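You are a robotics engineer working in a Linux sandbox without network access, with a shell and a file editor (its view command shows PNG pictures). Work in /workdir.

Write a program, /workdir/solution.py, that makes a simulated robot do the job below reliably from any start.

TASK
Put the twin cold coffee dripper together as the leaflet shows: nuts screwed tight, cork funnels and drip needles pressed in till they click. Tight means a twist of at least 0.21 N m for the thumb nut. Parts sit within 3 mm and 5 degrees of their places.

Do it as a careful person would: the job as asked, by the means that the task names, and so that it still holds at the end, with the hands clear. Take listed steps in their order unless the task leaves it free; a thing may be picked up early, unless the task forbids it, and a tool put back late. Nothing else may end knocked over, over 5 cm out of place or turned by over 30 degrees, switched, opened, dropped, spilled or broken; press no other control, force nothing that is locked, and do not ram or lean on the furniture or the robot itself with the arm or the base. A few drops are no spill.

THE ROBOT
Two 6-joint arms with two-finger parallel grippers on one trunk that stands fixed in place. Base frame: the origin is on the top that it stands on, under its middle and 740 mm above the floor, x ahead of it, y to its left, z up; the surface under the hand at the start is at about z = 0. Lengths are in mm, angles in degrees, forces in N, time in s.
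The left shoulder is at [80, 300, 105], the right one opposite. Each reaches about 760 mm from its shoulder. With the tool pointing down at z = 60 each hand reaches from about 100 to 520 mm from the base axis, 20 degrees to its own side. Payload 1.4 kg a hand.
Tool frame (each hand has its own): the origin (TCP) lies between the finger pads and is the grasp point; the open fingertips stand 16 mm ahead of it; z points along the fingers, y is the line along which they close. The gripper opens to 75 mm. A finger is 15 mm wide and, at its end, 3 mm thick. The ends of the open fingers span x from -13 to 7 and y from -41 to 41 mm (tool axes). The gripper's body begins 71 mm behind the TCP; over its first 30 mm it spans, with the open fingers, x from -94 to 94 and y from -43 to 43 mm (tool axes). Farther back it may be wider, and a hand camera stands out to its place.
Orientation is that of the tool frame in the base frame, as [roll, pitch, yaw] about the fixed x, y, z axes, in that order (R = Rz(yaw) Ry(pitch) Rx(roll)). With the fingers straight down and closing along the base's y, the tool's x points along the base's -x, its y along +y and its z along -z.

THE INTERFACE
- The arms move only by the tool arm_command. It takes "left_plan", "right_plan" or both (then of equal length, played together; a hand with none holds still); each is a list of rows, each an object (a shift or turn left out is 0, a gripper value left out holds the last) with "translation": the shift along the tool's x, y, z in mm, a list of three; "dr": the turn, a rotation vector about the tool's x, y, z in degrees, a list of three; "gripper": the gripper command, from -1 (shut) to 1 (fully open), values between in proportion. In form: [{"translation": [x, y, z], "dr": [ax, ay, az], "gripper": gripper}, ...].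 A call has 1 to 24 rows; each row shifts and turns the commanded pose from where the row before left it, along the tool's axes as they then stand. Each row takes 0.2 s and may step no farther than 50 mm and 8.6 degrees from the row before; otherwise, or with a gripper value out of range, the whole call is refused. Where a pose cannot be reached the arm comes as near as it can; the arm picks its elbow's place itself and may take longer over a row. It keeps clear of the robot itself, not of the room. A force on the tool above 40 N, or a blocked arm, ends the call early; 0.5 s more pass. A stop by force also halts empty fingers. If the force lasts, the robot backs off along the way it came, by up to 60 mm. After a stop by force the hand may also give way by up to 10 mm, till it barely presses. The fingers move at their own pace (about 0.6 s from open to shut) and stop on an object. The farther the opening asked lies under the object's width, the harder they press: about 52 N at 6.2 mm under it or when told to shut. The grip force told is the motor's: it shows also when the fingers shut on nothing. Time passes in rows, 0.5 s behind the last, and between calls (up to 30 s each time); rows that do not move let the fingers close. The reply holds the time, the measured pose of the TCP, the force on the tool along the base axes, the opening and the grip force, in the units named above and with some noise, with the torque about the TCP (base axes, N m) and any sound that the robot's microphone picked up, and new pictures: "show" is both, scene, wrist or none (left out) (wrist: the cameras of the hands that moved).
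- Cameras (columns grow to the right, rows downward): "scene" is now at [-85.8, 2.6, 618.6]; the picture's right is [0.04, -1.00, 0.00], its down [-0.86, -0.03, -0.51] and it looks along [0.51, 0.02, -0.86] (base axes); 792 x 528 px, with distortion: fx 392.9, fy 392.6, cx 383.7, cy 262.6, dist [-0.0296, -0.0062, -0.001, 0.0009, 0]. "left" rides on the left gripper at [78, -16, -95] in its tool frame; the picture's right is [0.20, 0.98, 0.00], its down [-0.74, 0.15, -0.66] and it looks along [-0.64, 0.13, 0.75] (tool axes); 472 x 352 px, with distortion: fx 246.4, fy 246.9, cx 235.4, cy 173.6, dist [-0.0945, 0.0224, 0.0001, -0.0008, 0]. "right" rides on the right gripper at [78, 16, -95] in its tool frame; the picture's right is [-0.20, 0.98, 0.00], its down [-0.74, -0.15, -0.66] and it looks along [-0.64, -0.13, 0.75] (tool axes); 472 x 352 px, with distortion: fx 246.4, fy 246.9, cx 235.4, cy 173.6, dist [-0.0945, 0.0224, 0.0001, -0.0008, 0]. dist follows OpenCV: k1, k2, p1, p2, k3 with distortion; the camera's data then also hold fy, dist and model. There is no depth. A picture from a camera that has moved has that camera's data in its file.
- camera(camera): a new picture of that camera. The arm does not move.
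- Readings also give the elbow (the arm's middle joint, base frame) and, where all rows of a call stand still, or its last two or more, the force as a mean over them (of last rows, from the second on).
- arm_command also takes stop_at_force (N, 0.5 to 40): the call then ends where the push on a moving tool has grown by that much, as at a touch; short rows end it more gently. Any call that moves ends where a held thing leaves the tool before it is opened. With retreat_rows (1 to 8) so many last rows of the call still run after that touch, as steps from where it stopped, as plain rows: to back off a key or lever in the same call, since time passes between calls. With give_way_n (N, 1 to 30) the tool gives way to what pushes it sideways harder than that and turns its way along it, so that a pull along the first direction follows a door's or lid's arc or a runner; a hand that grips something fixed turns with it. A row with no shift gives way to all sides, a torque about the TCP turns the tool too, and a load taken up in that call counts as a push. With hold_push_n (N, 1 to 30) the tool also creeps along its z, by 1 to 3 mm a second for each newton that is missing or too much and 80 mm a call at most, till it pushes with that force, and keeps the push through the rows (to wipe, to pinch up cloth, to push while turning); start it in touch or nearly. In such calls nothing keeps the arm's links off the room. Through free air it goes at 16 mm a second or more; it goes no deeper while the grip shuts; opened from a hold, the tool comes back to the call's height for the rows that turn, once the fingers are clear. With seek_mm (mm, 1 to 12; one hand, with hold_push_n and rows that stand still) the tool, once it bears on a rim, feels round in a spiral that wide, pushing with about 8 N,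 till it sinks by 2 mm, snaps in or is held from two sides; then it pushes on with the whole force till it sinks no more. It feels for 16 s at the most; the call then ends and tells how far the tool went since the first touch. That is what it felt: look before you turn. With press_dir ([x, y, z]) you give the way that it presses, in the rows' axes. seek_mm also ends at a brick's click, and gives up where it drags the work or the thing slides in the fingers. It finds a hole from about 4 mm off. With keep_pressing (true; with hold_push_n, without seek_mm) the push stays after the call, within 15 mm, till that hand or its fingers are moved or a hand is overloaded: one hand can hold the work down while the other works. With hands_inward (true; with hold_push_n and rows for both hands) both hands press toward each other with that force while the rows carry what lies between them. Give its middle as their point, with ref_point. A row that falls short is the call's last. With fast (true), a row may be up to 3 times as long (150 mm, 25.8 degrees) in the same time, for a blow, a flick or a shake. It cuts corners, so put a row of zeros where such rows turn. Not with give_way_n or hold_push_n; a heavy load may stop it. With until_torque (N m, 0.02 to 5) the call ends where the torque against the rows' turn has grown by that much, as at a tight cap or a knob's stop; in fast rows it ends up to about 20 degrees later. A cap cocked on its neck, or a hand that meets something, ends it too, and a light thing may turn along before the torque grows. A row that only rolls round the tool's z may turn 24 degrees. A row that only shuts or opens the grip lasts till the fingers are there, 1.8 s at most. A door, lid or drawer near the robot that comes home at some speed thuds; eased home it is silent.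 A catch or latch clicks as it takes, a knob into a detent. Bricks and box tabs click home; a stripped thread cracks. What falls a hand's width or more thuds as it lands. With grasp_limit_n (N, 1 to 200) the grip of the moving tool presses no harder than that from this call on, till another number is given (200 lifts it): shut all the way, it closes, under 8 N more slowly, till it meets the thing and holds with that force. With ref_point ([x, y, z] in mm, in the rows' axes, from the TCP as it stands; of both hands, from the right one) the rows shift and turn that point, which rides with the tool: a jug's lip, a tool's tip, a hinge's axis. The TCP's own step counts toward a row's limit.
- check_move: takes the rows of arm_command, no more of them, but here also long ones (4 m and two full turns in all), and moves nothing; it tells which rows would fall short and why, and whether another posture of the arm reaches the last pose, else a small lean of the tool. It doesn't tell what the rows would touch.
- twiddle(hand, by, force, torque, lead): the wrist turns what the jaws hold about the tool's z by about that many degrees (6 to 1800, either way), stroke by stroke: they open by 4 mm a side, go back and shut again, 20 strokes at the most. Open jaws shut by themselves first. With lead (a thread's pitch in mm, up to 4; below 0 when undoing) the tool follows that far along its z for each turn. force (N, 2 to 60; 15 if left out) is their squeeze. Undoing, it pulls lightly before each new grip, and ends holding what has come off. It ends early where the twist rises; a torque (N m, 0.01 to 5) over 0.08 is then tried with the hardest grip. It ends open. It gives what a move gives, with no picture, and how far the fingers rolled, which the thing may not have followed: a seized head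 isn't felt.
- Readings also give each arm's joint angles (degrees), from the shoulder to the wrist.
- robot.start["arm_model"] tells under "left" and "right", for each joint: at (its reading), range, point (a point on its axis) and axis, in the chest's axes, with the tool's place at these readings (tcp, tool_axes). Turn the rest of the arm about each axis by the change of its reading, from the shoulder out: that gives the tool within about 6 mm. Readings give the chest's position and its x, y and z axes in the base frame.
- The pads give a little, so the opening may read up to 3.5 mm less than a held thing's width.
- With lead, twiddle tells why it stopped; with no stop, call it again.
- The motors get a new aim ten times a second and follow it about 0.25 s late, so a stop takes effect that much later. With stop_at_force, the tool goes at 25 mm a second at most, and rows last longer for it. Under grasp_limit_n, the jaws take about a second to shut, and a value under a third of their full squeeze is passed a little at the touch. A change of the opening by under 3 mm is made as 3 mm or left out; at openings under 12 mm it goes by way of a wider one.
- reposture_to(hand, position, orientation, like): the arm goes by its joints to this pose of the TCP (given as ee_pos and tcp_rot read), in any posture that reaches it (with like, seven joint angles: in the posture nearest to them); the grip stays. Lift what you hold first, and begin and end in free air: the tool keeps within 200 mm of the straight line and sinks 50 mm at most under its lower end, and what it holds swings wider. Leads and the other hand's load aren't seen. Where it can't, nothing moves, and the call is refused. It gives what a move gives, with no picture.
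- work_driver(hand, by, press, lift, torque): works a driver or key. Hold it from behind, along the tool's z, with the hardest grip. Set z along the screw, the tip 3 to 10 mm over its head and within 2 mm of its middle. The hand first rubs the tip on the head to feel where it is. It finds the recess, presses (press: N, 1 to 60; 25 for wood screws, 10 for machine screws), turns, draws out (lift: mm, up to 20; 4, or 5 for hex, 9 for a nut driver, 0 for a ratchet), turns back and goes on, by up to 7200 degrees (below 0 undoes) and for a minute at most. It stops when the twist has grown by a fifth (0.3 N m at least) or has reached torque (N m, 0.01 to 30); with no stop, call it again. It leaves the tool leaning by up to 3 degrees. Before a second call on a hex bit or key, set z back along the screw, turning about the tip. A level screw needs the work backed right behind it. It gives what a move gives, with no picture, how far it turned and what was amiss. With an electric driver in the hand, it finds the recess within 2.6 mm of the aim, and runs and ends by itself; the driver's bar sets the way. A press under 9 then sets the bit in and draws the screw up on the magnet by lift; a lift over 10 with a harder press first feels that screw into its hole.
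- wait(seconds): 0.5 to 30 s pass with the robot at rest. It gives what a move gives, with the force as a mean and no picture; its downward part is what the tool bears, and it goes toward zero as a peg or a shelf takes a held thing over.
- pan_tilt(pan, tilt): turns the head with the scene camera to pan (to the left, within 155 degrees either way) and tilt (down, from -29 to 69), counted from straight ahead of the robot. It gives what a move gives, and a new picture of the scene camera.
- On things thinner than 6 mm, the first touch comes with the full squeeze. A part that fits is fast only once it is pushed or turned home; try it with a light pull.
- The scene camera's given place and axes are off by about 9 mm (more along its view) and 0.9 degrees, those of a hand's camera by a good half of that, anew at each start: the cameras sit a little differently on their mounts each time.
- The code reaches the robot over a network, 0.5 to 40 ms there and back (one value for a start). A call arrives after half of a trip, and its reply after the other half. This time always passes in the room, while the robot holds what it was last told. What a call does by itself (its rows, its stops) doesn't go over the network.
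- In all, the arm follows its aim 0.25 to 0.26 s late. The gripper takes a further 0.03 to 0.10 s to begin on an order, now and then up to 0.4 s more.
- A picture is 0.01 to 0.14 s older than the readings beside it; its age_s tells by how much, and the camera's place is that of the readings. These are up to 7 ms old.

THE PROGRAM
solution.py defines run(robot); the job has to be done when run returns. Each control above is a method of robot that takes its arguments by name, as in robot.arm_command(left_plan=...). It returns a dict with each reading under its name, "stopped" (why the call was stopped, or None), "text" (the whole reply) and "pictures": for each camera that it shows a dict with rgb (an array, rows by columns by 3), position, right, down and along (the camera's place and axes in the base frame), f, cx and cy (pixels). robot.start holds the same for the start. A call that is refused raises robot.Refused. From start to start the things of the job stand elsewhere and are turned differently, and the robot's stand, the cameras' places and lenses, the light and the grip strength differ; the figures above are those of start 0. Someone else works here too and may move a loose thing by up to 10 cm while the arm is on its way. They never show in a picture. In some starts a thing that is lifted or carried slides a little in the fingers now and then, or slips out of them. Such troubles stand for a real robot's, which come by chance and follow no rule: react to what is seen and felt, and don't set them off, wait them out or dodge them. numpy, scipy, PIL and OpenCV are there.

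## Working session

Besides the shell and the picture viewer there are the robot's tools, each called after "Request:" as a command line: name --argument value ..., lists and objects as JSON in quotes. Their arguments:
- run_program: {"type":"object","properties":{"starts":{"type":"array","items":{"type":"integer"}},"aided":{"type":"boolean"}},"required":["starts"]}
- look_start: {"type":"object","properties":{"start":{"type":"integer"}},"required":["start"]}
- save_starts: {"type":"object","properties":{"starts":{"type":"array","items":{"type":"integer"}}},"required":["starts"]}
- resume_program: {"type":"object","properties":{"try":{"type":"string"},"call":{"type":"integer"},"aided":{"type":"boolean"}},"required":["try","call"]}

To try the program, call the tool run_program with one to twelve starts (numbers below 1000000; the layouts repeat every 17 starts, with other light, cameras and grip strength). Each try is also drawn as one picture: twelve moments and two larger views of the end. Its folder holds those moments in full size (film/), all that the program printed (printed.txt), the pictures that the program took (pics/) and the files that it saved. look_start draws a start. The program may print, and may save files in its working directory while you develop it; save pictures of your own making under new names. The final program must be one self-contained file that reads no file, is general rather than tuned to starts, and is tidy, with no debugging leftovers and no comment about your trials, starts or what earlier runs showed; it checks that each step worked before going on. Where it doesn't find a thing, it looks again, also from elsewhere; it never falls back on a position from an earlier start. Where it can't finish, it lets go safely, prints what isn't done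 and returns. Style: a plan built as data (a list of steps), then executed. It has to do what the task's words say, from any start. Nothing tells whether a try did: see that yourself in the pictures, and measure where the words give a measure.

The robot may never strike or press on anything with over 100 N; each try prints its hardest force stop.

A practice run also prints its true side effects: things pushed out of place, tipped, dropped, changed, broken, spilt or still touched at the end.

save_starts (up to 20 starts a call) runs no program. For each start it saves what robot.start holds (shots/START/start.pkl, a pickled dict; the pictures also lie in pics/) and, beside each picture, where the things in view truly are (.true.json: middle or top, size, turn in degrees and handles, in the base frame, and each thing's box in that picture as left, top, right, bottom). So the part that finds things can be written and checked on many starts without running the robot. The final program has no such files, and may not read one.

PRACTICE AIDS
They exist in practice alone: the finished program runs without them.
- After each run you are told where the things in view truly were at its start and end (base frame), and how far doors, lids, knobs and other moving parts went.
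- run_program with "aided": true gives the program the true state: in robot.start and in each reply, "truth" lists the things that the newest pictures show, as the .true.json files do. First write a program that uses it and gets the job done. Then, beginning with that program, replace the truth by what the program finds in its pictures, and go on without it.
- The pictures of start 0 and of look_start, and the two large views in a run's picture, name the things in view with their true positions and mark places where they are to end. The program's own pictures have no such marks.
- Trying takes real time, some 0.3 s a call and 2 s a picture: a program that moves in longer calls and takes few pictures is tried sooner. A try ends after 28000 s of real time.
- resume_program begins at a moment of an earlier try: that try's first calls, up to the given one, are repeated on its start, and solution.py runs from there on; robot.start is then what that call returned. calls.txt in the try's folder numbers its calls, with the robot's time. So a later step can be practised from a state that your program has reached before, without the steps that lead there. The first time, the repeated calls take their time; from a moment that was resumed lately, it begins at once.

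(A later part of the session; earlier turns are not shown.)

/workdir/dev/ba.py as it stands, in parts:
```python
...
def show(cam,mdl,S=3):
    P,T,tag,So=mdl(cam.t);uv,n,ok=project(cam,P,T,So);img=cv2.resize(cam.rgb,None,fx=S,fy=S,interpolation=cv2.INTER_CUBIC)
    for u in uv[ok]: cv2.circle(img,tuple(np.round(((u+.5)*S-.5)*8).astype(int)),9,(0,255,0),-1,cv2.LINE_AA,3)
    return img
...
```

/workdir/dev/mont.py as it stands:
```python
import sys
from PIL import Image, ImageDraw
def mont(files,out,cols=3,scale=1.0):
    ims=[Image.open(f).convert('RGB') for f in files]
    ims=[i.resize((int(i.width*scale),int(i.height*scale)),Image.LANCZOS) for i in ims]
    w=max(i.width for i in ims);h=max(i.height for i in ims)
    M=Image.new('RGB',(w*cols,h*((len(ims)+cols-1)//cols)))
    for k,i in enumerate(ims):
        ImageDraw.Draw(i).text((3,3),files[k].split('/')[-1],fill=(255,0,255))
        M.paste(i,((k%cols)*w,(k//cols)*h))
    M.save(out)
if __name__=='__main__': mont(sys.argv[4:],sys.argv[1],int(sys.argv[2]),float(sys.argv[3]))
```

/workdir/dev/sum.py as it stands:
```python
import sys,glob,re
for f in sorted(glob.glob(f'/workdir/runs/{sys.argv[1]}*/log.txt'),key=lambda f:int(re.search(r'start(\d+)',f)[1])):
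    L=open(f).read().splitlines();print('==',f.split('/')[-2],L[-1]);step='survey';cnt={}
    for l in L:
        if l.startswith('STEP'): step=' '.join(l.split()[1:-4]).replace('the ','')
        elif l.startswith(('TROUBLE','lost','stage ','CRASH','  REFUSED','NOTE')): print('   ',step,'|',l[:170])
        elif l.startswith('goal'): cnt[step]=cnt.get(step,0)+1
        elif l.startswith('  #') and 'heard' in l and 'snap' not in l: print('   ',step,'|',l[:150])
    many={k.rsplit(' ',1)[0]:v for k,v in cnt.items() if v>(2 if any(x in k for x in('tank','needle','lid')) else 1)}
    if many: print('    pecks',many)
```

Request:
run_program --starts '[0,2,5,8,9,10,11,12,13,14,15,16]' --aided true

```text
start 0: the program did not end by itself; ended at 269 s after 131 calls; force stops 0; side effects: cd leg0 is still touched; picture: runs/043_start0/film.png
truly, at the start (base frame, mm): dripper shelf middle [245.0, -30.0, 17.0], turned -90.0 degrees; dripper leg middle [490.0, 20.0, 76.0], turned -90.0 degrees; coffee flask middle [113.0, -52.0, 36.0], turned -65.0 degrees; grounds cup middle [398.0, 277.0, 34.0], turned -13.0 degrees; mesh filter middle [231.0, 335.0, 30.0], turned 12.0 degrees; water tank middle [506.0, 275.0, 48.0], turned -175.0 degrees; tank lid middle [464.0, 172.0, 8.0], turned 104.0 degrees; dripper leg middle [490.0, -80.0, 76.0], turned -90.0 degrees; coffee flask middle [235.0, -333.0, 36.0], turned -85.0 degrees; grounds cup middle [339.0, -254.0, 34.0], turned -24.0 degrees; mesh filter middle [132.0, -232.0, 30.0], turned -8.0 degrees; water tank middle [653.0, -326.0, 48.0], turned -99.0 degrees; tank lid middle [477.0, -155.0, 8.0], turned -170.0 degrees; cork funnel middle [106.0, 101.0, 8.0], turned 166.0 degrees; thumb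 nut middle [200.0, 244.0, 8.0], turned -12.0 degrees; drip needle middle [230.0, -217.0, 52.0], turned 90.0 degrees
truly, at the end (base frame, mm): dripper shelf middle [245.0, -30.0, 17.0], turned -90.0 degrees; dripper leg middle [490.0, 21.0, 76.0], turned -90.0 degrees; coffee flask middle [371.0, 19.0, 55.0], turned -116.0 degrees; grounds cup middle [398.0, 277.0, 34.0], turned -13.0 degrees; mesh filter middle [231.0, 335.0, 30.0], turned 12.0 degrees; water tank middle [506.0, 275.0, 48.0], turned -175.0 degrees; tank lid middle [464.0, 172.0, 8.0], turned 104.0 degrees; dripper leg middle [370.0, 85.0, 80.0], turned -90.0 degrees; coffee flask middle [370.0, -81.0, 55.0], turned -16.0 degrees; grounds cup middle [339.0, -254.0, 34.0], turned -24.0 degrees; mesh filter middle [132.0, -232.0, 30.0], turned -8.0 degrees; water tank middle [653.0, -326.0, 48.0], turned -99.0 degrees; tank lid middle [477.0, -155.0, 8.0], turned -170.0 degrees; cork funnel middle [371.0, 19.0, 92.0], turned 124.0 degrees; thumb nut middle [200.0, 244.0, 8.0], turned -12.0 degrees; drip needle middle [230.0, -217.0, 52.0], turned 90.0 degrees

start 2: the program ran to its end; ended at 1332 s after 593 calls; force stops 0; side effects: none; picture: runs/043_start2/film.png
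truly, at the start (base frame, mm): dripper shelf middle [245.0, 70.0, 17.0], turned -90.0 degrees; dripper leg middle [490.0, 120.0, 76.0], turned -90.0 degrees; coffee flask middle [132.0, 145.0, 36.0], turned 112.0 degrees; grounds cup middle [560.0, 452.0, 34.0], turned -27.0 degrees; mesh filter middle [481.0, 207.0, 30.0], turned 110.0 degrees; water tank middle [289.0, 406.0, 48.0], turned -1.0 degrees; tank lid middle [273.0, 300.0, 8.0], turned -64.0 degrees; dripper leg middle [490.0, 20.0, 76.0], turned -90.0 degrees; coffee flask middle [673.0, -226.0, 36.0], turned 113.0 degrees; grounds cup middle [480.0, -226.0, 34.0], turned 100.0 degrees; mesh filter middle [576.0, -207.0, 30.0], turned 156.0 degrees; water tank middle [334.0, -258.0, 48.0], turned -173.0 degrees; tank lid middle [372.0, -126.0, 8.0], turned 105.0 degrees; cork funnel middle [166.0, 247.0, 8.0], turned -10.0 degrees; thumb nut middle [455.0, 301.0, 8.0], turned -140.0 degrees; drip needle middle [230.0, -117.0, 52.0], turned 90.0 degrees
truly, at the end (base frame, mm): dripper shelf middle [370.0, 69.0, 131.0], turned -90.0 degrees; dripper leg middle [370.0, 185.0, 80.0], turned -90.0 degrees; coffee flask middle [370.0, 119.0, 55.0], turned 82.0 degrees; grounds cup middle [371.0, 19.0, 152.0], turned -140.0 degrees; water tank middle [372.0, 120.0, 226.0], turned -61.0 degrees; tank lid middle [372.0, 120.0, 275.0], turned -114.0 degrees; dripper leg middle [370.0, -45.0, 80.0], turned -90.0 degrees; coffee flask middle [370.0, 20.0, 55.0], turned 162.0 degrees; grounds cup middle [371.0, 120.0, 152.0], turned 161.0 degrees; water tank middle [370.0, 18.0, 226.0], turned -163.0 degrees; tank lid middle [371.0, 19.0, 275.0], turned 115.0 degrees; cork funnel middle [370.0, 119.0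, 92.0], turned -81.0 degrees; thumb nut middle [370.0, -44.0, 144.0], turned 151.0 degrees; drip needle middle [370.0, 18.0, 256.0], turned 121.0 degrees; cork funnel middle [370.0, 20.0, 92.0], turned -41.0 degrees; thumb nut middle [370.0, 185.0, 144.0], turned -63.0 degrees

start 5: the program ran to its end; ended at 496 s after 150 calls; force stops 0; side effects: none; picture: runs/043_start5/film.png
truly, at the start (base frame, mm): dripper shelf middle [245.0, 270.0, 17.0], turned -90.0 degrees; dripper leg middle [490.0, 320.0, 76.0], turned -90.0 degrees; coffee flask middle [131.0, 473.0, 36.0], turned -120.0 degrees; grounds cup middle [317.0, 470.0, 34.0], turned 31.0 degrees; mesh filter middle [567.0, 651.0, 30.0], turned -126.0 degrees; water tank middle [486.0, 585.0, 48.0], turned -97.0 degrees; tank lid middle [406.0, 470.0, 8.0], turned -89.0 degrees; dripper leg middle [490.0, 220.0, 76.0], turned -90.0 degrees; coffee flask middle [359.0, -44.0, 36.0], turned 30.0 degrees; grounds cup middle [387.0, 54.0, 34.0], turned 128.0 degrees; mesh filter middle [299.0, 46.0, 30.0], turned -25.0 degrees; water tank middle [588.0, -4.0, 48.0], turned -177.0 degrees; tank lid middle [480.0, 44.0, 8.0], turned 106.0 degrees; cork funnel middle [275.0, 566.0, 8.0], turned -76.0 degrees; thumb nut middle [489.0, 483.0, 8.0], turned 27.0 degrees; drip needle middle [230.0, 83.0, 52.0], turned 90.0 degrees
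truly, at the end (base frame, mm): dripper shelf middle [245.0, 270.0, 17.0], turned -90.0 degrees; dripper leg middle [490.0, 320.0, 76.0], turned -90.0 degrees; coffee flask middle [370.0, 320.0, 55.0], turned 159.0 degrees; grounds cup middle [317.0, 470.0, 34.0], turned 31.0 degrees; mesh filter middle [567.0, 651.0, 30.0], turned -126.0 degrees; water tank middle [486.0, 585.0, 48.0], turned -97.0 degrees; tank lid middle [406.0, 470.0, 8.0], turned -89.0 degrees; dripper leg middle [490.0, 220.0, 76.0], turned -90.0 degrees; coffee flask middle [369.0, 220.0, 55.0], turned 83.0 degrees; grounds cup middle [387.0, 54.0, 34.0], turned 128.0 degrees; mesh filter middle [299.0, 46.0, 30.0], turned -25.0 degrees; water tank middle [588.0, -4.0, 48.0], turned -177.0 degrees; tank lid middle [480.0, 44.0, 8.0], turned 106.0 degrees; cork funnel middle [370.0, 320.0, 92.0], turned 174.0 degrees; thumb nut middle [489.0, 483.0, 8.0], turned 27.0 degrees; drip needle middle [230.0, 83.0, 52.0], turned 90.0 degrees
Stopped, because no cork is to be found. Not done: fit the right cork, press the right cork, fit the left leg, fit the right leg, fit the shelf, fit the left nut, tighten the left nut, fit the right nut, tighten the right nut, fit the left cup, fit the right cup, fit the left filter, fit the right filter, fit the left tank, fit the right tank, fit the left needle, press the left needle, fit the right needle, press the right needle, fit the left lid, fit the right lid.

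start 8: the program ran to its end; ended at 1221 s after 536 calls; force stops 0; side effects: none; picture: runs/043_start8/film.png
truly, at the start (base frame, mm): dripper shelf middle [245.0, 70.0, 17.0], turned -90.0 degrees; dripper leg middle [490.0, 120.0, 76.0], turned -90.0 degrees; coffee flask middle [494.0, 335.0, 36.0], turned -150.0 degrees; grounds cup middle [478.0, 220.0, 34.0], turned -31.0 degrees; water tank middle [340.0, 349.0, 48.0], turned -116.0 degrees; tank lid middle [607.0, 354.0, 8.0], turned -65.0 degrees; dripper leg middle [490.0, 20.0, 76.0], turned -90.0 degrees; coffee flask middle [320.0, -175.0, 36.0], turned -175.0 degrees; grounds cup middle [159.0, 2.0, 34.0], turned -91.0 degrees; mesh filter middle [625.0, -208.0, 30.0], turned 83.0 degrees; water tank middle [73.0, -97.0, 48.0], turned 117.0 degrees; tank lid middle [445.0, -148.0, 8.0], turned 92.0 degrees; thumb nut middle [66.0, 131.0, 8.0], turned -29.0 degrees; drip needle middle [230.0, -117.0, 52.0], turned 90.0 degrees; cork funnel middle [488.0, -245.0, 8.0], turned 125.0 degrees; thumb nut middle [172.0, 68.0, 8.0], turned -61.0 degrees
truly, at the end (base frame, mm): dripper shelf middle [370.0, 69.0, 131.0], turned -90.0 degrees; dripper leg middle [370.0, 185.0, 80.0], turned -90.0 degrees; coffee flask middle [370.0, 121.0, 55.0], turned 170.0 degrees; grounds cup middle [371.0, 20.0, 152.0], turned -52.0 degrees; water tank middle [371.0, 120.0, 226.0], turned -154.0 degrees; tank lid middle [371.0, 20.0, 275.0], turned -85.0 degrees; dripper leg middle [370.0, -45.0, 80.0], turned -90.0 degrees; coffee flask middle [369.0, 19.0, 55.0], turned -155.0 degrees; grounds cup middle [371.0, 119.0, 152.0], turned -130.0 degrees; water tank middle [371.0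, 20.0, 226.0], turned -123.0 degrees; tank lid middle [371.0, 120.0, 275.0], turned 83.0 degrees; cork funnel middle [370.0, 121.0, 92.0], turned -113.0 degrees; thumb nut middle [370.0, -45.0, 144.0], turned -163.0 degrees; drip needle middle [371.0, 20.0, 256.0], turned 121.0 degrees; cork funnel middle [369.0, 19.0, 92.0], turned 154.0 degrees; thumb nut middle [370.0, 185.0, 144.0], turned -12.0 degrees

start 9: the program ran to its end; ended at 1083 s after 484 calls; force stops 0; side effects: none; picture: runs/043_start9/film.png
truly, at the start (base frame, mm): dripper shelf middle [245.0, 270.0, 17.0], turned -90.0 degrees; dripper leg middle [490.0, 320.0, 76.0], turned -90.0 degrees; coffee flask middle [485.0, 500.0, 36.0], turned -78.0 degrees; grounds cup middle [130.0, 560.0, 34.0], turned 94.0 degrees; mesh filter middle [490.0, 402.0, 30.0], turned 72.0 degrees; water tank middle [337.0, 571.0, 48.0], turned -70.0 degrees; tank lid middle [628.0, 606.0, 8.0], turned -56.0 degrees; dripper leg middle [490.0, 220.0, 76.0], turned -90.0 degrees; coffee flask middle [313.0, 47.0, 36.0], turned 12.0 degrees; grounds cup middle [587.0, 3.0, 34.0], turned -97.0 degrees; mesh filter middle [472.0, 146.0, 30.0], turned 153.0 degrees; water tank middle [494.0, -27.0, 48.0], turned -59.0 degrees; tank lid middle [464.0, 66.0, 8.0], turned 7.0 degrees; cork funnel middle [325.0, 473.0, 8.0], turned 128.0 degrees; thumb nut middle [218.0, 483.0, 8.0], turned -111.0 degrees; drip needle middle [230.0, 83.0, 52.0], turned 90.0 degrees
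truly, at the end (base frame, mm): dripper shelf middle [370.0, 269.0, 131.0], turned -90.0 degrees; dripper leg middle [370.0, 385.0, 80.0], turned -90.0 degrees; coffee flask middle [369.0, 221.0, 55.0], turned -115.0 degrees; grounds cup middle [282.0, 438.0, 30.0], turned 56.0 degrees; mesh filter middle [490.0, 402.0, 30.0], turned 72.0 degrees; water tank middle [337.0, 571.0, 48.0], turned -70.0 degrees; tank lid middle [628.0, 606.0, 8.0], turned -56.0 degrees; dripper leg middle [370.0, 155.0, 80.0], turned -90.0 degrees; coffee flask middle [369.0, 320.0, 55.0], turned 62.0 degrees; grounds cup middle [370.0, 320.0, 152.0], turned -76.0 degrees; mesh filter middle [472.0, 146.0, 30.0], turned 153.0 degrees; water tank middle [494.0, -27.0, 48.0], turned -59.0 degrees; tank lid middle [464.0, 66.0, 8.0], turned 7.0 degrees; cork funnel middle [369.0, 320.0, 92.0], turned 178.0 degrees; thumb nut middle [370.0, 385.0, 144.0], turned -164.0 degrees; drip needle middle [230.0, 83.0, 52.0], turned 90.0 degrees
Stopped, because no cup is to be found. Not done: fit the right cup, fit the left filter, fit the right filter, fit the left tank, fit the right tank, fit the left needle, press the left needle, fit the right needle, press the right needle, fit the left lid, fit the right lid.

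start 10: the program did not end by itself; ended at 1021 s after 444 calls; force stops 0; side effects: cd tank0 is still touched; picture: runs/043_start10/film.png
truly, at the start (base frame, mm): dripper shelf middle [245.0, 20.0, 17.0], turned -90.0 degrees; dripper leg middle [490.0, 70.0, 76.0], turned -90.0 degrees; coffee flask middle [260.0, 315.0, 36.0], turned -119.0 degrees; grounds cup middle [348.0, 271.0, 34.0], turned -67.0 degrees; mesh filter middle [131.0, 164.0, 30.0], turned -144.0 degrees; water tank middle [609.0, 327.0, 48.0], turned -33.0 degrees; tank lid middle [491.0, 266.0, 8.0], turned 89.0 degrees; dripper leg middle [490.0, -30.0, 76.0], turned -90.0 degrees; coffee flask middle [292.0, -273.0, 36.0], turned 155.0 degrees; grounds cup middle [382.0, -276.0, 34.0], turned 5.0 degrees; mesh filter middle [165.0, -211.0, 30.0], turned -17.0 degrees; water tank middle [498.0, -263.0, 48.0], turned 155.0 degrees; tank lid middle [639.0, -257.0, 8.0], turned -95.0 degrees; cork funnel middle [151.0, -7.0, 8.0], turned 86.0 degrees; thumb nut middle [186.0, 318.0, 8.0], turned -141.0 degrees; drip needle middle [230.0, -167.0, 52.0], turned 90.0 degrees
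truly, at the end (base frame, mm): dripper shelf middle [370.0, 20.0, 131.0], turned -90.0 degrees; dripper leg middle [370.0, 135.0, 80.0], turned -90.0 degrees; coffee flask middle [369.0, 70.0, 55.0], turned -179.0 degrees; grounds cup middle [370.0, -30.0, 152.0], turned -115.0 degrees; mesh filter middle [369.0, -30.0, 170.0], turned 137.0 degrees; water tank middle [363.0, -10.0, 249.0], turned -87.0 degrees; tank lid middle [491.0, 266.0, 8.0], turned 89.0 degrees; dripper leg middle [370.0, -95.0, 80.0], turned -90.0 degrees; coffee flask middle [369.0, -29.0, 55.0], turned -175.0 degrees; grounds cup middle [369.0, 70.0, 152.0], turned 75.0 degrees; water tank middle [369.0, 69.0, 226.0], turned -164.0 degrees; tank lid middle [639.0, -257.0, 8.0], turned -95.0 degrees; cork funnel middle [369.0, 70.0, 92.0], turned 76.0 degrees; thumb nut middle [370.0, -95.0, 144.0], turned 158.0 degrees; drip needle middle [230.0, -167.0, 52.0], turned 90.0 degrees; cork funnel middle [369.0, -29.0, 92.0], turned -151.0 degrees

start 11: the program ran to its end; ended at 767 s after 347 calls; force stops 0; side effects: none; picture: runs/043_start11/film.png
truly, at the start (base frame, mm): dripper shelf middle [245.0, -30.0, 17.0], turned -90.0 degrees; dripper leg middle [490.0, 20.0, 76.0], turned -90.0 degrees; coffee flask middle [279.0, 182.0, 36.0], turned 114.0 degrees; grounds cup middle [477.0, 263.0, 34.0], turned -100.0 degrees; mesh filter middle [117.0, 0.0, 30.0], turned -94.0 degrees; water tank middle [248.0, 361.0, 48.0], turned -39.0 degrees; tank lid middle [479.0, 155.0, 8.0], turned 102.0 degrees; dripper leg middle [490.0, -80.0, 76.0], turned -90.0 degrees; coffee flask middle [463.0, -242.0, 36.0], turned -105.0 degrees; grounds cup middle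 [49.0, -126.0, 34.0], turned -123.0 degrees; mesh filter middle [157.0, -202.0, 30.0], turned 9.0 degrees; water tank middle [519.0, -340.0, 48.0], turned -102.0 degrees; tank lid middle [390.0, -329.0, 8.0], turned -72.0 degrees; cork funnel middle [117.0, 117.0, 8.0], turned -144.0 degrees; thumb nut middle [412.0, 285.0, 8.0], turned -70.0 degrees; drip needle middle [230.0, -217.0, 52.0], turned 90.0 degrees
truly, at the end (base frame, mm): dripper shelf middle [370.0, -30.0, 131.0], turned -90.0 degrees; dripper leg middle [370.0, -145.0, 80.0], turned -91.0 degrees; coffee flask middle [370.0, -80.0, 55.0], turned 97.0 degrees; grounds cup middle [477.0, 263.0, 34.0], turned -100.0 degrees; mesh filter middle [117.0, 0.0, 30.0], turned -94.0 degrees; water tank middle [248.0, 361.0, 48.0], turned -39.0 degrees; tank lid middle [479.0, 155.0, 8.0], turned 102.0 degrees; dripper leg middle [370.0, 85.0, 80.0], turned -91.0 degrees; coffee flask middle [370.0, 19.0, 55.0], turned -105.0 degrees; grounds cup middle [49.0, -126.0, 34.0], turned -123.0 degrees; mesh filter middle [157.0, -202.0, 30.0], turned 9.0 degrees; water tank middle [519.0, -340.0, 48.0], turned -102.0 degrees; tank lid middle [390.0, -329.0, 8.0], turned -72.0 degrees; cork funnel middle [370.0, 19.0, 92.0], turned -175.0 degrees; thumb nut middle [371.0, -106.0, 144.0], turned -133.0 degrees; drip needle middle [230.0, -217.0, 52.0], turned 90.0 degrees
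Stopped, because the fingers lost the nut. Not done: tighten the right nut, fit the left cup, fit the right cup, fit the left filter, fit the right filter, fit the left tank, fit the right tank, fit the left needle, press the left needle, fit the right needle, press the right needle, fit the left lid, fit the right lid.

start 12: the program ran to its end; ended at 301 s after 86 calls; force stops 0; side effects: none; picture: runs/043_start12/film.png
truly, at the start (base frame, mm): dripper shelf middle [245.0, 70.0, 17.0], turned -90.0 degrees; dripper leg middle [490.0, 120.0, 76.0], turned -90.0 degrees; coffee flask middle [532.0, 351.0, 36.0], turned -130.0 degrees; grounds cup middle [207.0, 459.0, 34.0], turned -34.0 degrees; mesh filter middle [406.0, 339.0, 30.0], turned -125.0 degrees; water tank middle [568.0, 444.0, 48.0], turned -60.0 degrees; tank lid middle [481.0, 196.0, 8.0], turned -70.0 degrees; dripper leg middle [490.0, 20.0, 76.0], turned -90.0 degrees; coffee flask middle [400.0, -132.0, 36.0], turned 75.0 degrees; grounds cup middle [508.0, -236.0, 34.0], turned -15.0 degrees; mesh filter middle [106.0, -88.0, 30.0], turned -176.0 degrees; water tank middle [414.0, -224.0, 48.0], turned 160.0 degrees; tank lid middle [159.0, -193.0, 8.0], turned 148.0 degrees; cork funnel middle [161.0, 258.0, 8.0], turned -64.0 degrees; thumb nut middle [158.0, 170.0, 8.0], turned 134.0 degrees; drip needle middle [230.0, -117.0, 52.0], turned 90.0 degrees
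truly, at the end (base frame, mm): dripper shelf middle [245.0, 70.0, 17.0], turned -90.0 degrees; dripper leg middle [490.0, 120.0, 76.0], turned -90.0 degrees; coffee flask middle [467.0, 354.0, 27.0], turned -177.0 degrees; grounds cup middle [207.0, 459.0, 34.0], turned -34.0 degrees; mesh filter middle [406.0, 339.0, 30.0], turned -125.0 degrees; water tank middle [568.0, 444.0, 48.0], turned -60.0 degrees; tank lid middle [481.0, 196.0, 8.0], turned -70.0 degrees; dripper leg middle [490.0, 20.0, 76.0], turned -90.0 degrees; coffee flask middle [369.0, 121.0, 55.0], turned 96.0 degrees; grounds cup middle [508.0, -236.0, 34.0], turned -15.0 degrees; mesh filter middle [106.0, -88.0, 30.0], turned -176.0 degrees; water tank middle [414.0, -224.0, 48.0], turned 160.0 degrees; tank lid middle [159.0, -193.0, 8.0], turned 148.0 degrees; cork funnel middle [161.0, 258.0, 8.0], turned -64.0 degrees; thumb nut middle [158.0, 170.0, 8.0], turned 134.0 degrees; drip needle middle [230.0, -117.0, 52.0], turned 90.0 degrees
Stopped, because no flask is to be found. Not done: fit the right flask, fit the left cork, press the left cork, fit the right cork, press the right cork, fit the left leg, fit the right leg, fit the shelf, fit the left nut, tighten the left nut, fit the right nut, tighten the right nut, fit the left cup, fit the right cup, fit the left filter, fit the right filter, fit the left tank, fit the right tank, fit the left needle, press the left needle, fit the right needle, press the right needle, fit the left lid, fit the right lid.

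start 13: the program ran to its end; ended at 1493 s after 772 calls; force stops 0; side effects: none; picture: runs/043_start13/film.png
truly, at the start (base frame, mm): dripper shelf middle [245.0, 270.0, 17.0], turned -90.0 degrees; dripper leg middle [490.0, 320.0, 76.0], turned -90.0 degrees; coffee flask middle [191.0, 646.0, 36.0], turned -82.0 degrees; grounds cup middle [421.0, 526.0, 34.0], turned -170.0 degrees; mesh filter middle [296.0, 523.0, 30.0], turned -8.0 degrees; water tank middle [513.0, 605.0, 48.0], turned -169.0 degrees; tank lid middle [480.0, 399.0, 8.0], turned 105.0 degrees; dripper leg middle [490.0, 220.0, 76.0], turned -90.0 degrees; coffee flask middle [100.0, 83.0, 36.0], turned -38.0 degrees; grounds cup middle [136.0, 177.0, 34.0], turned 80.0 degrees; mesh filter middle [385.0, 53.0, 30.0], turned -177.0 degrees; water tank middle [607.0, -58.0, 48.0], turned 0.0 degrees; tank lid middle [505.0, -26.0, 8.0], turned -97.0 degrees; cork funnel middle [78.0, 484.0, 8.0], turned 118.0 degrees; thumb nut middle [156.0, 384.0, 8.0], turned 158.0 degrees; drip needle middle [230.0, 83.0, 52.0], turned 90.0 degrees
truly, at the end (base frame, mm): dripper shelf middle [370.0, 270.0, 131.0], turned -89.0 degrees; dripper leg middle [370.0, 385.0, 80.0], turned -91.0 degrees; coffee flask middle [370.0, 319.0, 55.0], turned -152.0 degrees; grounds cup middle [370.0, 319.0, 152.0], turned 161.0 degrees; water tank middle [370.0, 319.0, 226.0], turned 102.0 degrees; tank lid middle [372.0, 220.0, 275.0], turned 166.0 degrees; dripper leg middle [370.0, 155.0, 80.0], turned -91.0 degrees; coffee flask middle [369.0, 220.0, 55.0], turned 23.0 degrees; grounds cup middle [372.0, 220.0, 152.0], turned 111.0 degrees; water tank middle [372.0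, 220.0, 226.0], turned 20.0 degrees; tank lid middle [370.0, 319.0, 275.0], turned -67.0 degrees; cork funnel middle [370.0, 319.0, 92.0], turned 8.0 degrees; thumb nut middle [370.0, 155.0, 144.0], turned 37.0 degrees; drip needle middle [372.0, 220.0, 256.0], turned 139.0 degrees; cork funnel middle [369.0, 220.0, 92.0], turned 157.0 degrees; thumb nut middle [370.0, 385.0, 144.0], turned -132.0 degrees

start 14: the program ran to its end; ended at 326 s after 151 calls; force stops 0; side effects: none; picture: runs/043_start14/film.png
truly, at the start (base frame, mm): dripper shelf middle [245.0, 270.0, 17.0], turned -90.0 degrees; dripper leg middle [490.0, 320.0, 76.0], turned -90.0 degrees; coffee flask middle [321.0, 595.0, 36.0], turned 24.0 degrees; grounds cup middle [472.0, 596.0, 34.0], turned 162.0 degrees; mesh filter middle [253.0, 502.0, 30.0], turned 87.0 degrees; water tank middle [588.0, 541.0, 48.0], turned 108.0 degrees; tank lid middle [409.0, 469.0, 8.0], turned 70.0 degrees; dripper leg middle [490.0, 220.0, 76.0], turned -90.0 degrees; coffee flask middle [364.0, 56.0, 36.0], turned 1.0 degrees; grounds cup middle [343.0, -46.0, 34.0], turned -60.0 degrees; mesh filter middle [489.0, 141.0, 30.0], turned -91.0 degrees; water tank middle [451.0, 63.0, 48.0], turned -82.0 degrees; tank lid middle [149.0, -10.0, 8.0], turned 108.0 degrees; cork funnel middle [75.0, 496.0, 8.0], turned -133.0 degrees; thumb nut middle [308.0, 456.0, 8.0], turned 174.0 degrees; drip needle middle [230.0, 83.0, 52.0], turned 90.0 degrees
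truly, at the end (base frame, mm): dripper shelf middle [241.0, 270.0, 17.0], turned -90.0 degrees; dripper leg middle [370.0, 385.0, 80.0], turned -90.0 degrees; coffee flask middle [369.0, 320.0, 55.0], turned -28.0 degrees; grounds cup middle [472.0, 596.0, 34.0], turned 162.0 degrees; mesh filter middle [253.0, 502.0, 30.0], turned 87.0 degrees; water tank middle [588.0, 541.0, 48.0], turned 108.0 degrees; tank lid middle [409.0, 469.0, 8.0], turned 70.0 degrees; dripper leg middle [370.0, 155.0, 80.0], turned -90.0 degrees; coffee flask middle [370.0, 221.0, 55.0], turned 11.0 degrees; grounds cup middle [343.0, -46.0, 34.0], turned -60.0 degrees; mesh filter middle [489.0, 141.0, 30.0], turned -91.0 degrees; water tank middle [446.0, 66.0, 48.0], turned -87.0 degrees; tank lid middle [149.0, -10.0, 8.0], turned 108.0 degrees; cork funnel middle [369.0, 320.0, 92.0], turned 127.0 degrees; thumb nut middle [308.0, 456.0, 8.0], turned 174.0 degrees; drip needle middle [230.0, 83.0, 52.0], turned 90.0 degrees
Stopped, because no shelf is to be found. Not done: fit the shelf, fit the left nut, tighten the left nut, fit the right nut, tighten the right nut, fit the left cup, fit the right cup, fit the left filter, fit the right filter, fit the left tank, fit the right tank, fit the left needle, press the left needle, fit the right needle, press the right needle, fit the left lid, fit the right lid.

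start 15: the program ran to its end; ended at 1205 s after 565 calls; force stops 0; side effects: none; picture: runs/043_start15/film.png
truly, at the start (base frame, mm): dripper shelf middle [245.0, 170.0, 17.0], turned -90.0 degrees; dripper leg middle [490.0, 220.0, 76.0], turned -90.0 degrees; coffee flask middle [185.0, 427.0, 36.0], turned -37.0 degrees; grounds cup middle [514.0, 551.0, 34.0], turned -114.0 degrees; mesh filter middle [266.0, 544.0, 30.0], turned 178.0 degrees; water tank middle [304.0, 373.0, 48.0], turned 159.0 degrees; tank lid middle [548.0, 437.0, 8.0], turned 160.0 degrees; dripper leg middle [490.0, 120.0, 76.0], turned -90.0 degrees; coffee flask middle [54.0, 100.0, 36.0], turned 1.0 degrees; grounds cup middle [368.0, -137.0, 34.0], turned 44.0 degrees; mesh filter middle [479.0, -15.0, 30.0], turned -82.0 degrees; water tank middle [553.0, -165.0, 48.0], turned 84.0 degrees; tank lid middle [352.0, -40.0, 8.0], turned -127.0 degrees; cork funnel middle [452.0, 442.0, 8.0], turned 168.0 degrees; thumb nut middle [166.0, 264.0, 8.0], turned 162.0 degrees; drip needle middle [230.0, -17.0, 52.0], turned 90.0 degrees
truly, at the end (base frame, mm): dripper shelf middle [370.0, 170.0, 131.0], turned -89.0 degrees; dripper leg middle [370.0, 285.0, 80.0], turned -91.0 degrees; coffee flask middle [371.0, 221.0, 55.0], turned -117.0 degrees; grounds cup middle [371.0, 120.0, 152.0], turned 121.0 degrees; water tank middle [370.0, 220.0, 226.0], turned 130.0 degrees; tank lid middle [370.0, 119.0, 275.0], turned 115.0 degrees; dripper leg middle [370.0, 55.0, 80.0], turned -90.0 degrees; coffee flask middle [370.0, 121.0, 55.0], turned 101.0 degrees; grounds cup middle [370.0, 221.0, 152.0], turned 85.0 degrees; water tank middle [371.0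, 120.0, 226.0], turned 113.0 degrees; tank lid middle [370.0, 220.0, 275.0], turned -163.0 degrees; cork funnel middle [370.0, 121.0, 92.0], turned 118.0 degrees; thumb nut middle [370.0, 55.0, 144.0], turned 20.0 degrees; drip needle middle [370.0, 220.0, 256.0], turned 147.0 degrees; cork funnel middle [371.0, 221.0, 92.0], turned 131.0 degrees; thumb nut middle [370.0, 285.0, 144.0], turned 4.0 degrees

start 16: the program ran to its end; ended at 912 s after 392 calls; force stops 0; side effects: none; picture: runs/043_start16/film.png
truly, at the start (base frame, mm): dripper shelf middle [245.0, 270.0, 17.0], turned -90.0 degrees; dripper leg middle [490.0, 320.0, 76.0], turned -90.0 degrees; coffee flask middle [279.0, 643.0, 36.0], turned 8.0 degrees; grounds cup middle [119.0, 487.0, 34.0], turned 65.0 degrees; mesh filter middle [396.0, 480.0, 30.0], turned 103.0 degrees; water tank middle [481.0, 470.0, 48.0], turned -125.0 degrees; tank lid middle [500.0, 586.0, 8.0], turned 31.0 degrees; dripper leg middle [490.0, 220.0, 76.0], turned -90.0 degrees; coffee flask middle [134.0, -31.0, 36.0], turned 81.0 degrees; grounds cup middle [372.0, 64.0, 34.0], turned 167.0 degrees; mesh filter middle [236.0, -35.0, 30.0], turned 154.0 degrees; water tank middle [579.0, -7.0, 48.0], turned 132.0 degrees; tank lid middle [476.0, 147.0, 8.0], turned 161.0 degrees; cork funnel middle [309.0, 551.0, 8.0], turned -173.0 degrees; thumb nut middle [411.0, 550.0, 8.0], turned -92.0 degrees; drip needle middle [230.0, 83.0, 52.0], turned 90.0 degrees
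truly, at the end (base frame, mm): dripper shelf middle [370.0, 270.0, 131.0], turned -90.0 degrees; dripper leg middle [370.0, 385.0, 80.0], turned -91.0 degrees; grounds cup middle [370.0, 319.0, 152.0], turned -34.0 degrees; water tank middle [370.0, 319.0, 226.0], turned -125.0 degrees; tank lid middle [500.0, 586.0, 8.0], turned 31.0 degrees; coffee flask middle [370.0, 319.0, 55.0], turned 161.0 degrees; grounds cup middle [371.0, 220.0, 152.0], turned 117.0 degrees; water tank middle [579.0, -7.0, 48.0], turned 132.0 degrees; tank lid middle [476.0, 147.0, 8.0], turned 161.0 degrees; cork funnel middle [370.0, 319.0, 92.0], turned 136.0 degrees; thumb nut middle [370.0, 385.0, 144.0], turned -95.0 degrees; drip needle middle [230.0, 83.0, 52.0], turned 90.0 degrees; cork funnel middle [369.0, 221.0, 92.0], turned 65.0 degrees; drip needle middle [230.0, 27.0, 52.0], turned 89.0 degrees; folded yellow t-shirt middle [315.0, -220.0, 31.0], turned -89.0 degrees; folded yellow t-shirt middle [325.0, -216.0, 10.0], turned -91.0 degrees
solution.py:384: RuntimeWarning: invalid value encountered in cast
  index = np.clip(np.round(pixels), 0, size - 1).astype(int)
CRASH 88, in unhidden
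    keep = self.shows(points)
  File "solution.py", line 385, in shows
    return inside & (self.masked[index[..., 1], index[..., 0]] == 0)
                     ~~~~~~~~~~~^^^^^^^^^^^^^^^^^^^^^^^^^^^^^^
IndexError: index -9223372036854775808 is out of bounds for axis 0 with size 352
```

```bash
cd /workdir; python3 dev/sum.py 043 | cut -c1-220; python3 dev/rel.py 043; tail -3 runs/043_start0/log.txt | cut -c1-200; tail -3 runs/043_start10/log.txt | cut -c1-200; cat runs/043_start0/printed.txt; dmesg 2>/dev/null | tail -5; free -m; cat /sys/fs/cgroup/memory.events 2>/dev/null; cat /sys/fs/cgroup/memory.peak /sys/fs/cgroup/memory.max
```

```text
== 043_start0 gripped 15.3 [ 0.07 -1.05 -0.02  0.14  0.14  0.02]
== 043_start2 END sim 1332.2 real 2487 cpu 91
    fit left cork state_67.pkl | lost cork [160.33 246.45  -0.  ]
    press right cork state_113.pkl | TROUBLE press the right cork the cork sits askew
    press right cork state_132.pkl | TROUBLE press the right cork the cork sits askew
    pecks {'fit shelf': 2}
== 043_start5 END sim 496.3 real 851 cpu 81
    fit right cork state_76.pkl | TROUBLE fit the right cork the cork sits askew
    fit right cork state_91.pkl | lost cork [371.07 210.03  81.1 ]
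    fit right cork state_91.pkl | TROUBLE fit the right cork no cork is to be found
== 043_start8 END sim 1221.2 real 2241 cpu 81
    pecks {'fit right nut': 2}
== 043_start9 END sim 1083.2 real 2234 cpu 93
    fit right leg state_114.pkl | TROUBLE fit the right leg the leg does not go in
    fit right leg state_158.pkl | TROUBLE fit the right leg the leg does not go in
    fit right leg state_203.pkl | TROUBLE fit the right leg the leg does not go in
    fit right nut state_360.pkl | TROUBLE fit the right nut the left arm fell short
    fit left cup state_425.pkl |   #433 arm_command left t=893.5 real=4.3 rows=14 F=[0.1, 1.2, 0.6] w=0.0 {'stopped': 'stopped in row 6 (left hand): the held thing left the tool; the 
    fit left cup state_425.pkl | TROUBLE fit the left cup the left arm was stopped in row 6 (left hand): the held thing left the tool; the commanded pose is now the measured one
    fit left cup state_425.pkl | lost cup [265.36 437.46 155.72]
    fit right cup state_451.pkl | TROUBLE fit the right cup no cup is to be found
    pecks {'fit right leg': 6}
== 043_start10    pic v139_inhand.jpg
    pecks {'fit right nut': 6}
== 043_start11 END sim 766.5 real 1404 cpu 57
    tighten right nut state_268.pkl | TROUBLE tighten the right nut the fingers lost the nut
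    tighten right nut state_280.pkl | TROUBLE tighten the right nut the fingers lost the nut
    tighten right nut state_289.pkl | TROUBLE tighten the right nut the fingers lost the nut
    tighten right nut state_297.pkl | TROUBLE tighten the right nut the fingers lost the nut
    tighten right nut state_305.pkl | TROUBLE tighten the right nut the fingers lost the nut
    tighten right nut state_316.pkl | TROUBLE tighten the right nut the fingers lost the nut
    tighten right nut state_325.pkl | TROUBLE tighten the right nut the fingers lost the nut
    tighten right nut state_336.pkl | TROUBLE tighten the right nut the fingers lost the nut
    pecks {'fit right leg': 4, 'fit shelf': 2}
== 043_start12 END sim 300.9 real 403 cpu 44
    fit left flask state_23.pkl | lost flask [535.   364.81   0.  ]
    fit left flask state_23.pkl | TROUBLE fit the left flask the left arm was stopped in row 10 (left hand): the held thing left the tool; the commanded pose is now the measured one
    fit left flask state_23.pkl | lost flask [465.41 274.86  97.02]
    fit right flask state_53.pkl | TROUBLE fit the right flask no flask is to be found
== 043_start13 END sim 1492.6 real 2856 cpu 97
    fit left leg state_98.pkl | TROUBLE fit the left leg the leg does not go in
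    fit left leg state_152.pkl | TROUBLE fit the left leg the leg does not go in
    fit left leg state_205.pkl | TROUBLE fit the left leg the leg does not go in
    fit left leg state_257.pkl | TROUBLE fit the left leg the leg does not go in
    fit left leg state_309.pkl | TROUBLE fit the left leg the leg does not go in
    pecks {'fit left leg': 4}
== 043_start14 END sim 325.5 real 679 cpu 48
    fit shelf state_138.pkl | TROUBLE fit the shelf the left arm was stopped in row 6 (left hand): the held thing left the tool; the commanded pose is now the measured one
    fit shelf state_138.pkl | lost shelf [257.91 272.11  65.67]
    fit shelf state_146.pkl | TROUBLE fit the shelf no shelf is to be found
== 043_start15 END sim 1205.0 real 2441 cpu 82
    pecks {'fit right leg': 6, 'fit right nut': 2, 'fit left needle': 3, 'fit right needle': 3}
== 043_start16 END sim 912.3 real 1855 cpu 67
    fit right nut state_214.pkl | lost nut [141.1  278.54  -0.  ]
    fit right tank state_386.pkl | lost tank [629.58  -5.88   0.  ]
    fit right tank state_386.pkl | CRASH Traceback (most recent call last):
    pecks {'fit left leg': 2, 'fit right nut': 3}
kind start | load err (along,across,z) | locate | relative err | tilt pecks
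flask  n=23 mean [ 1.3  0.1 -0.7 -0.5  0.2 -0.9 -1.7  0.1 -0.1] sd [ 2.2  1.2  1.9  1.0  1.1  0.5  2.5  0.4  1.8]
cork   n=11 mean [ 0.6 -0.1 -0.7 -0.1  0.0 -1.0 -0.6  0.2 -0.3] sd [ 0.8  1.1  0.4  1.1  1.6  0.3  0.6  0.7  0.5]
leg    n=19 mean [ 1.8  0.4  0.6 -0.8  0.4  0.3 -2.6 -0.1 -0.4] sd [ 1.4  1.3  2.9  1.2  1.3  0.4  1.1  0.5  2.8]
shelf  n= 8 mean [ 0.6  0.1  0.9  1.8 -0.9 -2.1  1.1 -1.0 -3.0] sd [ 0.7  1.1  0.6  1.2  2.1  2.8  1.4  1.2  2.7]
nut    n= 8 mean [ 0.8 -0.1  0.8  0.8  0.0  0.1 -0.0  0.1 -0.6] sd [ 3.9  1.2  2.7  0.6  1.4  1.0  3.7  0.4  2.6]
cup    n=13 mean [-0.2  0.2 -0.0 -0.3  0.3 -0.2 -0.1  0.1 -0.1] sd [ 1.1  1.1  0.6  1.2  1.5  0.6  0.6  0.7  0.5]
filter n=12 mean [ 0.5  0.0  0.1 -0.9  0.0 -0.1 -1.3 -0.0 -0.2] sd [ 1.1  1.3  0.7  0.7  1.3  0.3  0.8  0.7  0.7]
tank   n=10 mean [-0.2 -0.0  0.9 -0.6  0.2 -0.4 -0.4  0.2 -1.3] sd [ 1.1  1.1  0.9  1.0  1.4  0.5  1.1  0.5  0.9]
needle n= 4 mean [ 0.5  1.9 -0.3 -0.5  2.1 -0.2 -1.0  0.2  0.2] sd [ 0.7  0.7  0.6  0.6  0.4  0.3  0.9  0.4  0.6]
lid    n= 8 mean [ 1.8  1.4  0.5  1.2  1.5 -0.1 -0.5  0.1 -0.6] sd [ 1.4  0.8  0.3  0.8  1.1  0.3  1.9  0.7  0.3]
  #130 arm_command right t=266.9 real=0.7 rows=1 F=[-0.2, -0.6, -1.1] w=40.3 
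  #131 arm_command right t=268.6 real=2.1 rows=5 F=[3.4, 3.2, 0.1] w=15.3 
gripped 15.3 [ 0.07 -1.05 -0.02  0.14  0.14  0.02]
   truth tank [363.0, -10.0, 249.0] [201.0, 297.0] tilt 1 yaw -87.0 | believed-true [-3.2  -6.69] 29.9 tilt 1.1
SLID [  6.55 -10.23  -5.99]
   pic v139_inhand.jpg
               total        used        free      shared  buff/cache   available
Mem:            3984         383        2980          13         846        3601
Swap:              0           0           0cat: /sys/fs/cgroup/memory.peak: No such file or directory
cat: /sys/fs/cgroup/memory.max: No such file or directory
```

```bash
cd /workdir; cat > dev/show.sh <<'E'
#!/bin/bash
# show.sh RUN 'from pattern' NLINES
grep -A$3 -m1 -- "$2" /workdir/runs/$1/log.txt | sed 's/  */ /g; s/arm_command //; s/ real=[0-9.]*//' | cut -c1-${4:-190}
E
chmod +x dev/show.sh; dev/show.sh 043_start2 "STEP fit the right cork" 125 | grep -v "^ #.*rows=[0-9]* F=.* w=[0-9.]* $"
```

```text
STEP fit the right cork state_98.pkl sim 261.8 real 368
take cork [ 88.04 -150.84 -0. ] left 46.45 39.0 -110.0
route 2 [-74.09 2.61 107.32 37.39 23.46 29.42]
review cork [ 88.04 -150.84 -0. ] [-3.71 -3.91 -0. ] 0.81
 pic v041_approach.jpg
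review cork [ 84.33 -154.75 -0. ] [ 0.12 -1.88 0. ] 0.62
pinpoint [0.87 4.73 2.3 0. ]
 pic v042_look.jpg
 truth cork [90.0, -149.0, 8.0] [0.0, 16.0] tilt 0 yaw -79.0 | believed-true [-4.68 -2.9 ] 2.3 tilt 0.0
gripped 54.9 [ 0.18 -0.85 -1.15 0.15 0.28 -0.01]
inhand [-0.33 -0.05 0.11 0.22 -1.09 -0.18] 0.4 [-4.17 0.75 5.07 0.27 -2.17 -0.2 ] 0.59
 truth cork [109.0, -90.0, 101.0] [92.0, 109.0] tilt 1 yaw -79.0 | believed-true [-1.49 -2.41] 3.1 tilt 1.6
SLID [-1.65 -6.65 -1.49]
 pic v043_inhand.jpg
bring 29.46 -40.05
route 2 [-41.38 1.55 103.69 38.49 0.55 -0.74]
inhand [ 0.3 0.02 -0.03 -0.14 0.14 0.1 ] 0.51 [ 0.57 0.2 -0.33 -0.04 0.1 0.01] 0.52
 truth cork [370.0, 119.0, 92.0] [84.0, 100.0] tilt 0 yaw -81.0 | believed-true [-18.62 -90.67] 44.7 tilt 0.1
 pic v044_inhand.jpg
inhand [ 0.11 0.02 0.2 -0.03 0.05 0.02] 0.53 [-0.48 0.18 1. 0.06 -0.09 -0.07] 0.53
 truth cork [370.0, 119.0, 92.0] [84.0, 100.0] tilt 0 yaw -81.0 | believed-true [ -4.1 -103.12] 21.8 tilt 0.3
 pic v045_inhand.jpg
locate [ 0.16 -0.11 -0.71 0.18 0.18 0.22] 0.94 {}
 pic v046_seat.jpg
goal [0. 0. 0.] [-0.03 -0.24 -0.71 0.18 0.18 0.22]
poise [-3.06 -0.42 4.27]
poise [ 0.1 -1.22 3. ]
poise [ 0.12 0.27 -0.68]
lower [ 0.8 -0.35 6.1 -0.07 -0.03 0.15] 4 9
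locate [ 0.14 -0.23 -0.66 0.12 0.14 0.22] 0.84 {}
 pic v047_seat.jpg
VERIFY fit the right cork [ 0.56 4.64 -4.69 3.36 -0.44 -0. ] 0.38 0.4
 pic v048_verify.jpg
 truth cork [370.0, 119.0, 92.0] [84.0, 100.0] tilt 0 yaw -81.0 | believed-true [ -2.07 -101.06] 6.0 tilt 0.0
STEP press the right cork state_113.pkl sim 290.4 real 413
route 2 [-40.74 28.83 58.06 78.16 1.61 -0.54]
locate [ 0.59 -0.52 -0.84 -0.01 0.06 0.2 ] 0.66 {('flask', -50.0): array([-0.26, -0.31]), ('cork', -50.0): array([-0.41, 0.2 ])}
 pic v049_seat.jpg
press 19 [-1.26 1.06 -7.29]
press 19 [-0.91 1.26 -7.76]
press 19 [-0.94 1.29 -8.08]
press 22 [-1.9 1.85 -9.12]
press 22 [-1.46 2.31 -9.66]
press 26 [ -2.08 2.95 -11.88]
press 26 [ -2.51 2.82 -14.91]
press 30 [ -2.35 3.37 -15.25]
locate [ 0.88 -0.72 -0.42 -0. 0.32 0.1 ] 0.8 {('flask', -50.0): array([ 0.6 , -0.67])}
 pic v050_seat.jpg
VERIFY press the right cork [ 0.32 5.95 -1.46 12.01 -1.19 -0. ] 0.44 0.9
 pic v051_verify.jpg
 truth cork [370.0, 119.0, 92.0] [84.0, 100.0] tilt 0 yaw -81.0 | believed-true [ -2.07 -101.06] 6.0 tilt 0.0
TROUBLE press the right cork the cork sits askew
STEP press the right cork state_132.pkl sim 316.4 real 660
take cork [362.45 20.28 88.54] left 50.02 22.0 -20.19
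route 2 [-41.02 21.58 70.96 69.58 -2.62 -20.32]
review cork [362.45 20.28 88.54] [ 0.83 -1.12 0. ] 0.51
review lid [ 369.77 -127.52 -0. ] [-0.13 0.25 -0. ] 0.82
 pic v052_approach.jpg
review cork [363.28 19.16 88.54] [0.7 0.02 0. ] 0.57
pinpoint [ 0.07 -1.01 -0.98 -0. ]
 pic v053_look.jpg
 truth cork [370.0, 119.0, 92.0] [84.0, 100.0] tilt 0 yaw -81.0 | believed-true [ -3.75 -100.73] 3.4 tilt 12.1
gripped 54.0 [-0.74 -0.14 -0.08 -0.04 -0.06 -0.12]
inhand [-0.31 0.11 -0.28 0.09 -1.07 -0.04] 0.33 [-1.69 0.24 0.75 0.09 -0.48 -0.04] 0.53
 truth cork [370.0, 119.0, 92.0] [84.0, 100.0] tilt 0 yaw -81.0 | believed-true [ -8.38 -96.88] 48.9 tilt 3.9
SLID [ 1.89 -0.47 -0.18]
 pic v054_inhand.jpg
bring 29.43 -40.06
route 1 [-40.91 18.91 77.91 62.71 1.34 -0.64]
inhand [ 0.4 0.12 -0.38 0.17 0.26 -0.07] 0.61 [ 0.94 0.05 -1.15 0.18 0.64 -0.07] 0.61
 truth cork [370.0, 119.0, 92.0] [84.0, 100.0] tilt 0 yaw -81.0 | believed-true [ -8.28 -94.69] 37.8 tilt 0.6
 pic v055_inhand.jpg
inhand [ 0.26 0.16 -0.25 0.1 0.19 -0.05] 0.7 [-0.02 0.11 0.09 0.05 0.09 -0.02] 0.7
 truth cork [370.0, 119.0, 92.0] [84.0, 100.0] tilt 0 yaw -81.0 | believed-true [ -1.89 -100.28] 21.8 tilt 0.6
 pic v056_inhand.jpg
locate [-1.38 -1.01 -0.33 0.03 -0.35 0.29] 0.9 {('flask', -50.0): array([ 0.59, -0.82])}
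 pic v057_seat.jpg
goal [0. 0. 0.] [-0.78 -1.83 -0.33 0.03 -0.35 0.29]
poise [1.13 1.72 5.09]
poise [1.25 0.7 2.1 ]
poise [-1.24 0.11 -1.66]
```

```bash
cd /workdir; dev/show.sh 043_start5 "STEP fit the right cork" 75 | grep -v "^ #.*rows=[0-9]* F=.* w=[0-9.]* $"
```

```text
STEP fit the right cork state_76.pkl sim 188.8 real 282
take cork [78.53 66.81 0. ] left 46.63 34.0 -130.0
route 2 [-57.37 -26.38 126.31 68.57 31.12 76.2 ]
review cork [78.53 66.81 0. ] [-2.6 -2.94 0. ] 0.78
 pic v033_approach.jpg
review cork [75.94 63.87 0. ] [-0.69 0.08 0. ] 0.46
pinpoint [1.93 2.75 1.73 0. ]
 pic v034_look.jpg
 truth cork [370.0, 320.0, 92.0] [84.0, 100.0] tilt 0 yaw 174.0 | believed-true [-292.82 -253.3 ] -82.3 tilt 0.0
gripped 53.4 [-1.72 1.08 -1.06 -0.27 0.07 0.22]
inhand [-0.19 0.01 -0.43 -0. -0.98 0. ] 0.43 [-3.17 0.48 2.59 -0.3 -1.05 0.19] 0.55
 truth cork [370.0, 320.0, 92.0] [84.0, 100.0] tilt 0 yaw 174.0 | believed-true [-258.46 -213.95] 12.5 tilt 1.0
SLID [-2.32 -3.61 -0.4 ]
 pic v035_inhand.jpg
bring 29.29 -10.23
route 2 [-17.73 -15.73 117.3 44.94 -5.11 0.23]
inhand [-0.3 0.22 0.43 0.01 0.59 -0.03] 0.52 [-0.83 0.31 1.19 0.1 0.38 -0.1 ] 0.52
 truth cork [370.0, 320.0, 92.0] [84.0, 100.0] tilt 0 yaw 174.0 | believed-true [ -18.94 -105.9 ] 39.5 tilt 0.6
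 pic v036_inhand.jpg
inhand [-0.23 0.14 0.37 0.01 0.68 -0.02] 0.54 [-0.87 0.14 1.35 -0.09 0.25 0.04] 0.52
 truth cork [370.0, 320.0, 92.0] [84.0, 100.0] tilt 0 yaw 174.0 | believed-true [ 1.97 -110.09] 20.2 tilt 0.3
 pic v037_inhand.jpg
locate [-2.06 2.31 -1.01 -0.12 0.51 0.27] 0.78 {}
 pic v038_seat.jpg
goal [0. 0. 0.] [-1.98 1.94 -0.99 -0.12 0.51 0.27]
poise [0.54 0.13 2.31]
lower [-0.47 0.16 6.61 -0.1 -0.15 -0.16] 4 9
locate [-2.29 1.27 -0.29 -0.19 0.55 -0.12] 0.86 {('flask', -50.0): array([ 2.39, -0.45])}
 pic v039_seat.jpg
VERIFY fit the right cork [-0.52 0.71 -8.9 1.11 -0.12 0. ] 0.3 0.44
 pic v040_verify.jpg
 truth cork [370.0, 320.0, 92.0] [84.0, 100.0] tilt 0 yaw 174.0 | believed-true [ 1.43 -109.17] 6.0 tilt 0.0
TROUBLE fit the right cork the cork sits askew
STEP fit the right cork state_91.pkl sim 219.8 real 329
take cork [371.07 210.03 81.1 ] left 54.92 10.0 -10.22
route 1 [-15.62 10.69 85.82 74.05 -1.67 1.41]
review cork [371.07 210.03 81.1 ] [0.36 3.13 0. ] 0.35
review cup [387.45 44.38 -0. ] [0.32 1.86 0. ] 0.64
 pic v041_approach.jpg
review cork [371.07 210.03 81.1 ] [0.64 3.02 0. ] 0.23
lost cork [371.07 210.03 81.1 ]
 pic v042_look.jpg
search ['cork'] [470. 140. 15.]
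route 1 [-34.52 22.77 72.85 77.12 -18.39 113.66]
 pic v043_search.jpg
search ['cork'] [170. 540. 15.]
route 2 [ 32.82 -8.96 112.33 77.34 -26.93 46.04]
 pic v044_search.jpg
search ['cork'] [130. -20. 15.]
route 2 [-43.49 -8.18 117.75 62.93 33.22 -76.21]
 pic v045_search.jpg
search ['cork'] [590. 560. 15.]
route 3 [ 7.31 14.27 98.53 31.93 -35.38 96.68]
```

```bash
cd /workdir; python3 dev/mont.py /tmp/m.jpg 3 0.6 runs/043_start2/v04{1,2,3,5,8}_*.jpg runs/043_start2/v051_*.jpg runs/043_start5/v03{3,4,5,7}_*.jpg runs/043_start5/v04{0,2}_*.jpg
```

```text
(no output)
```

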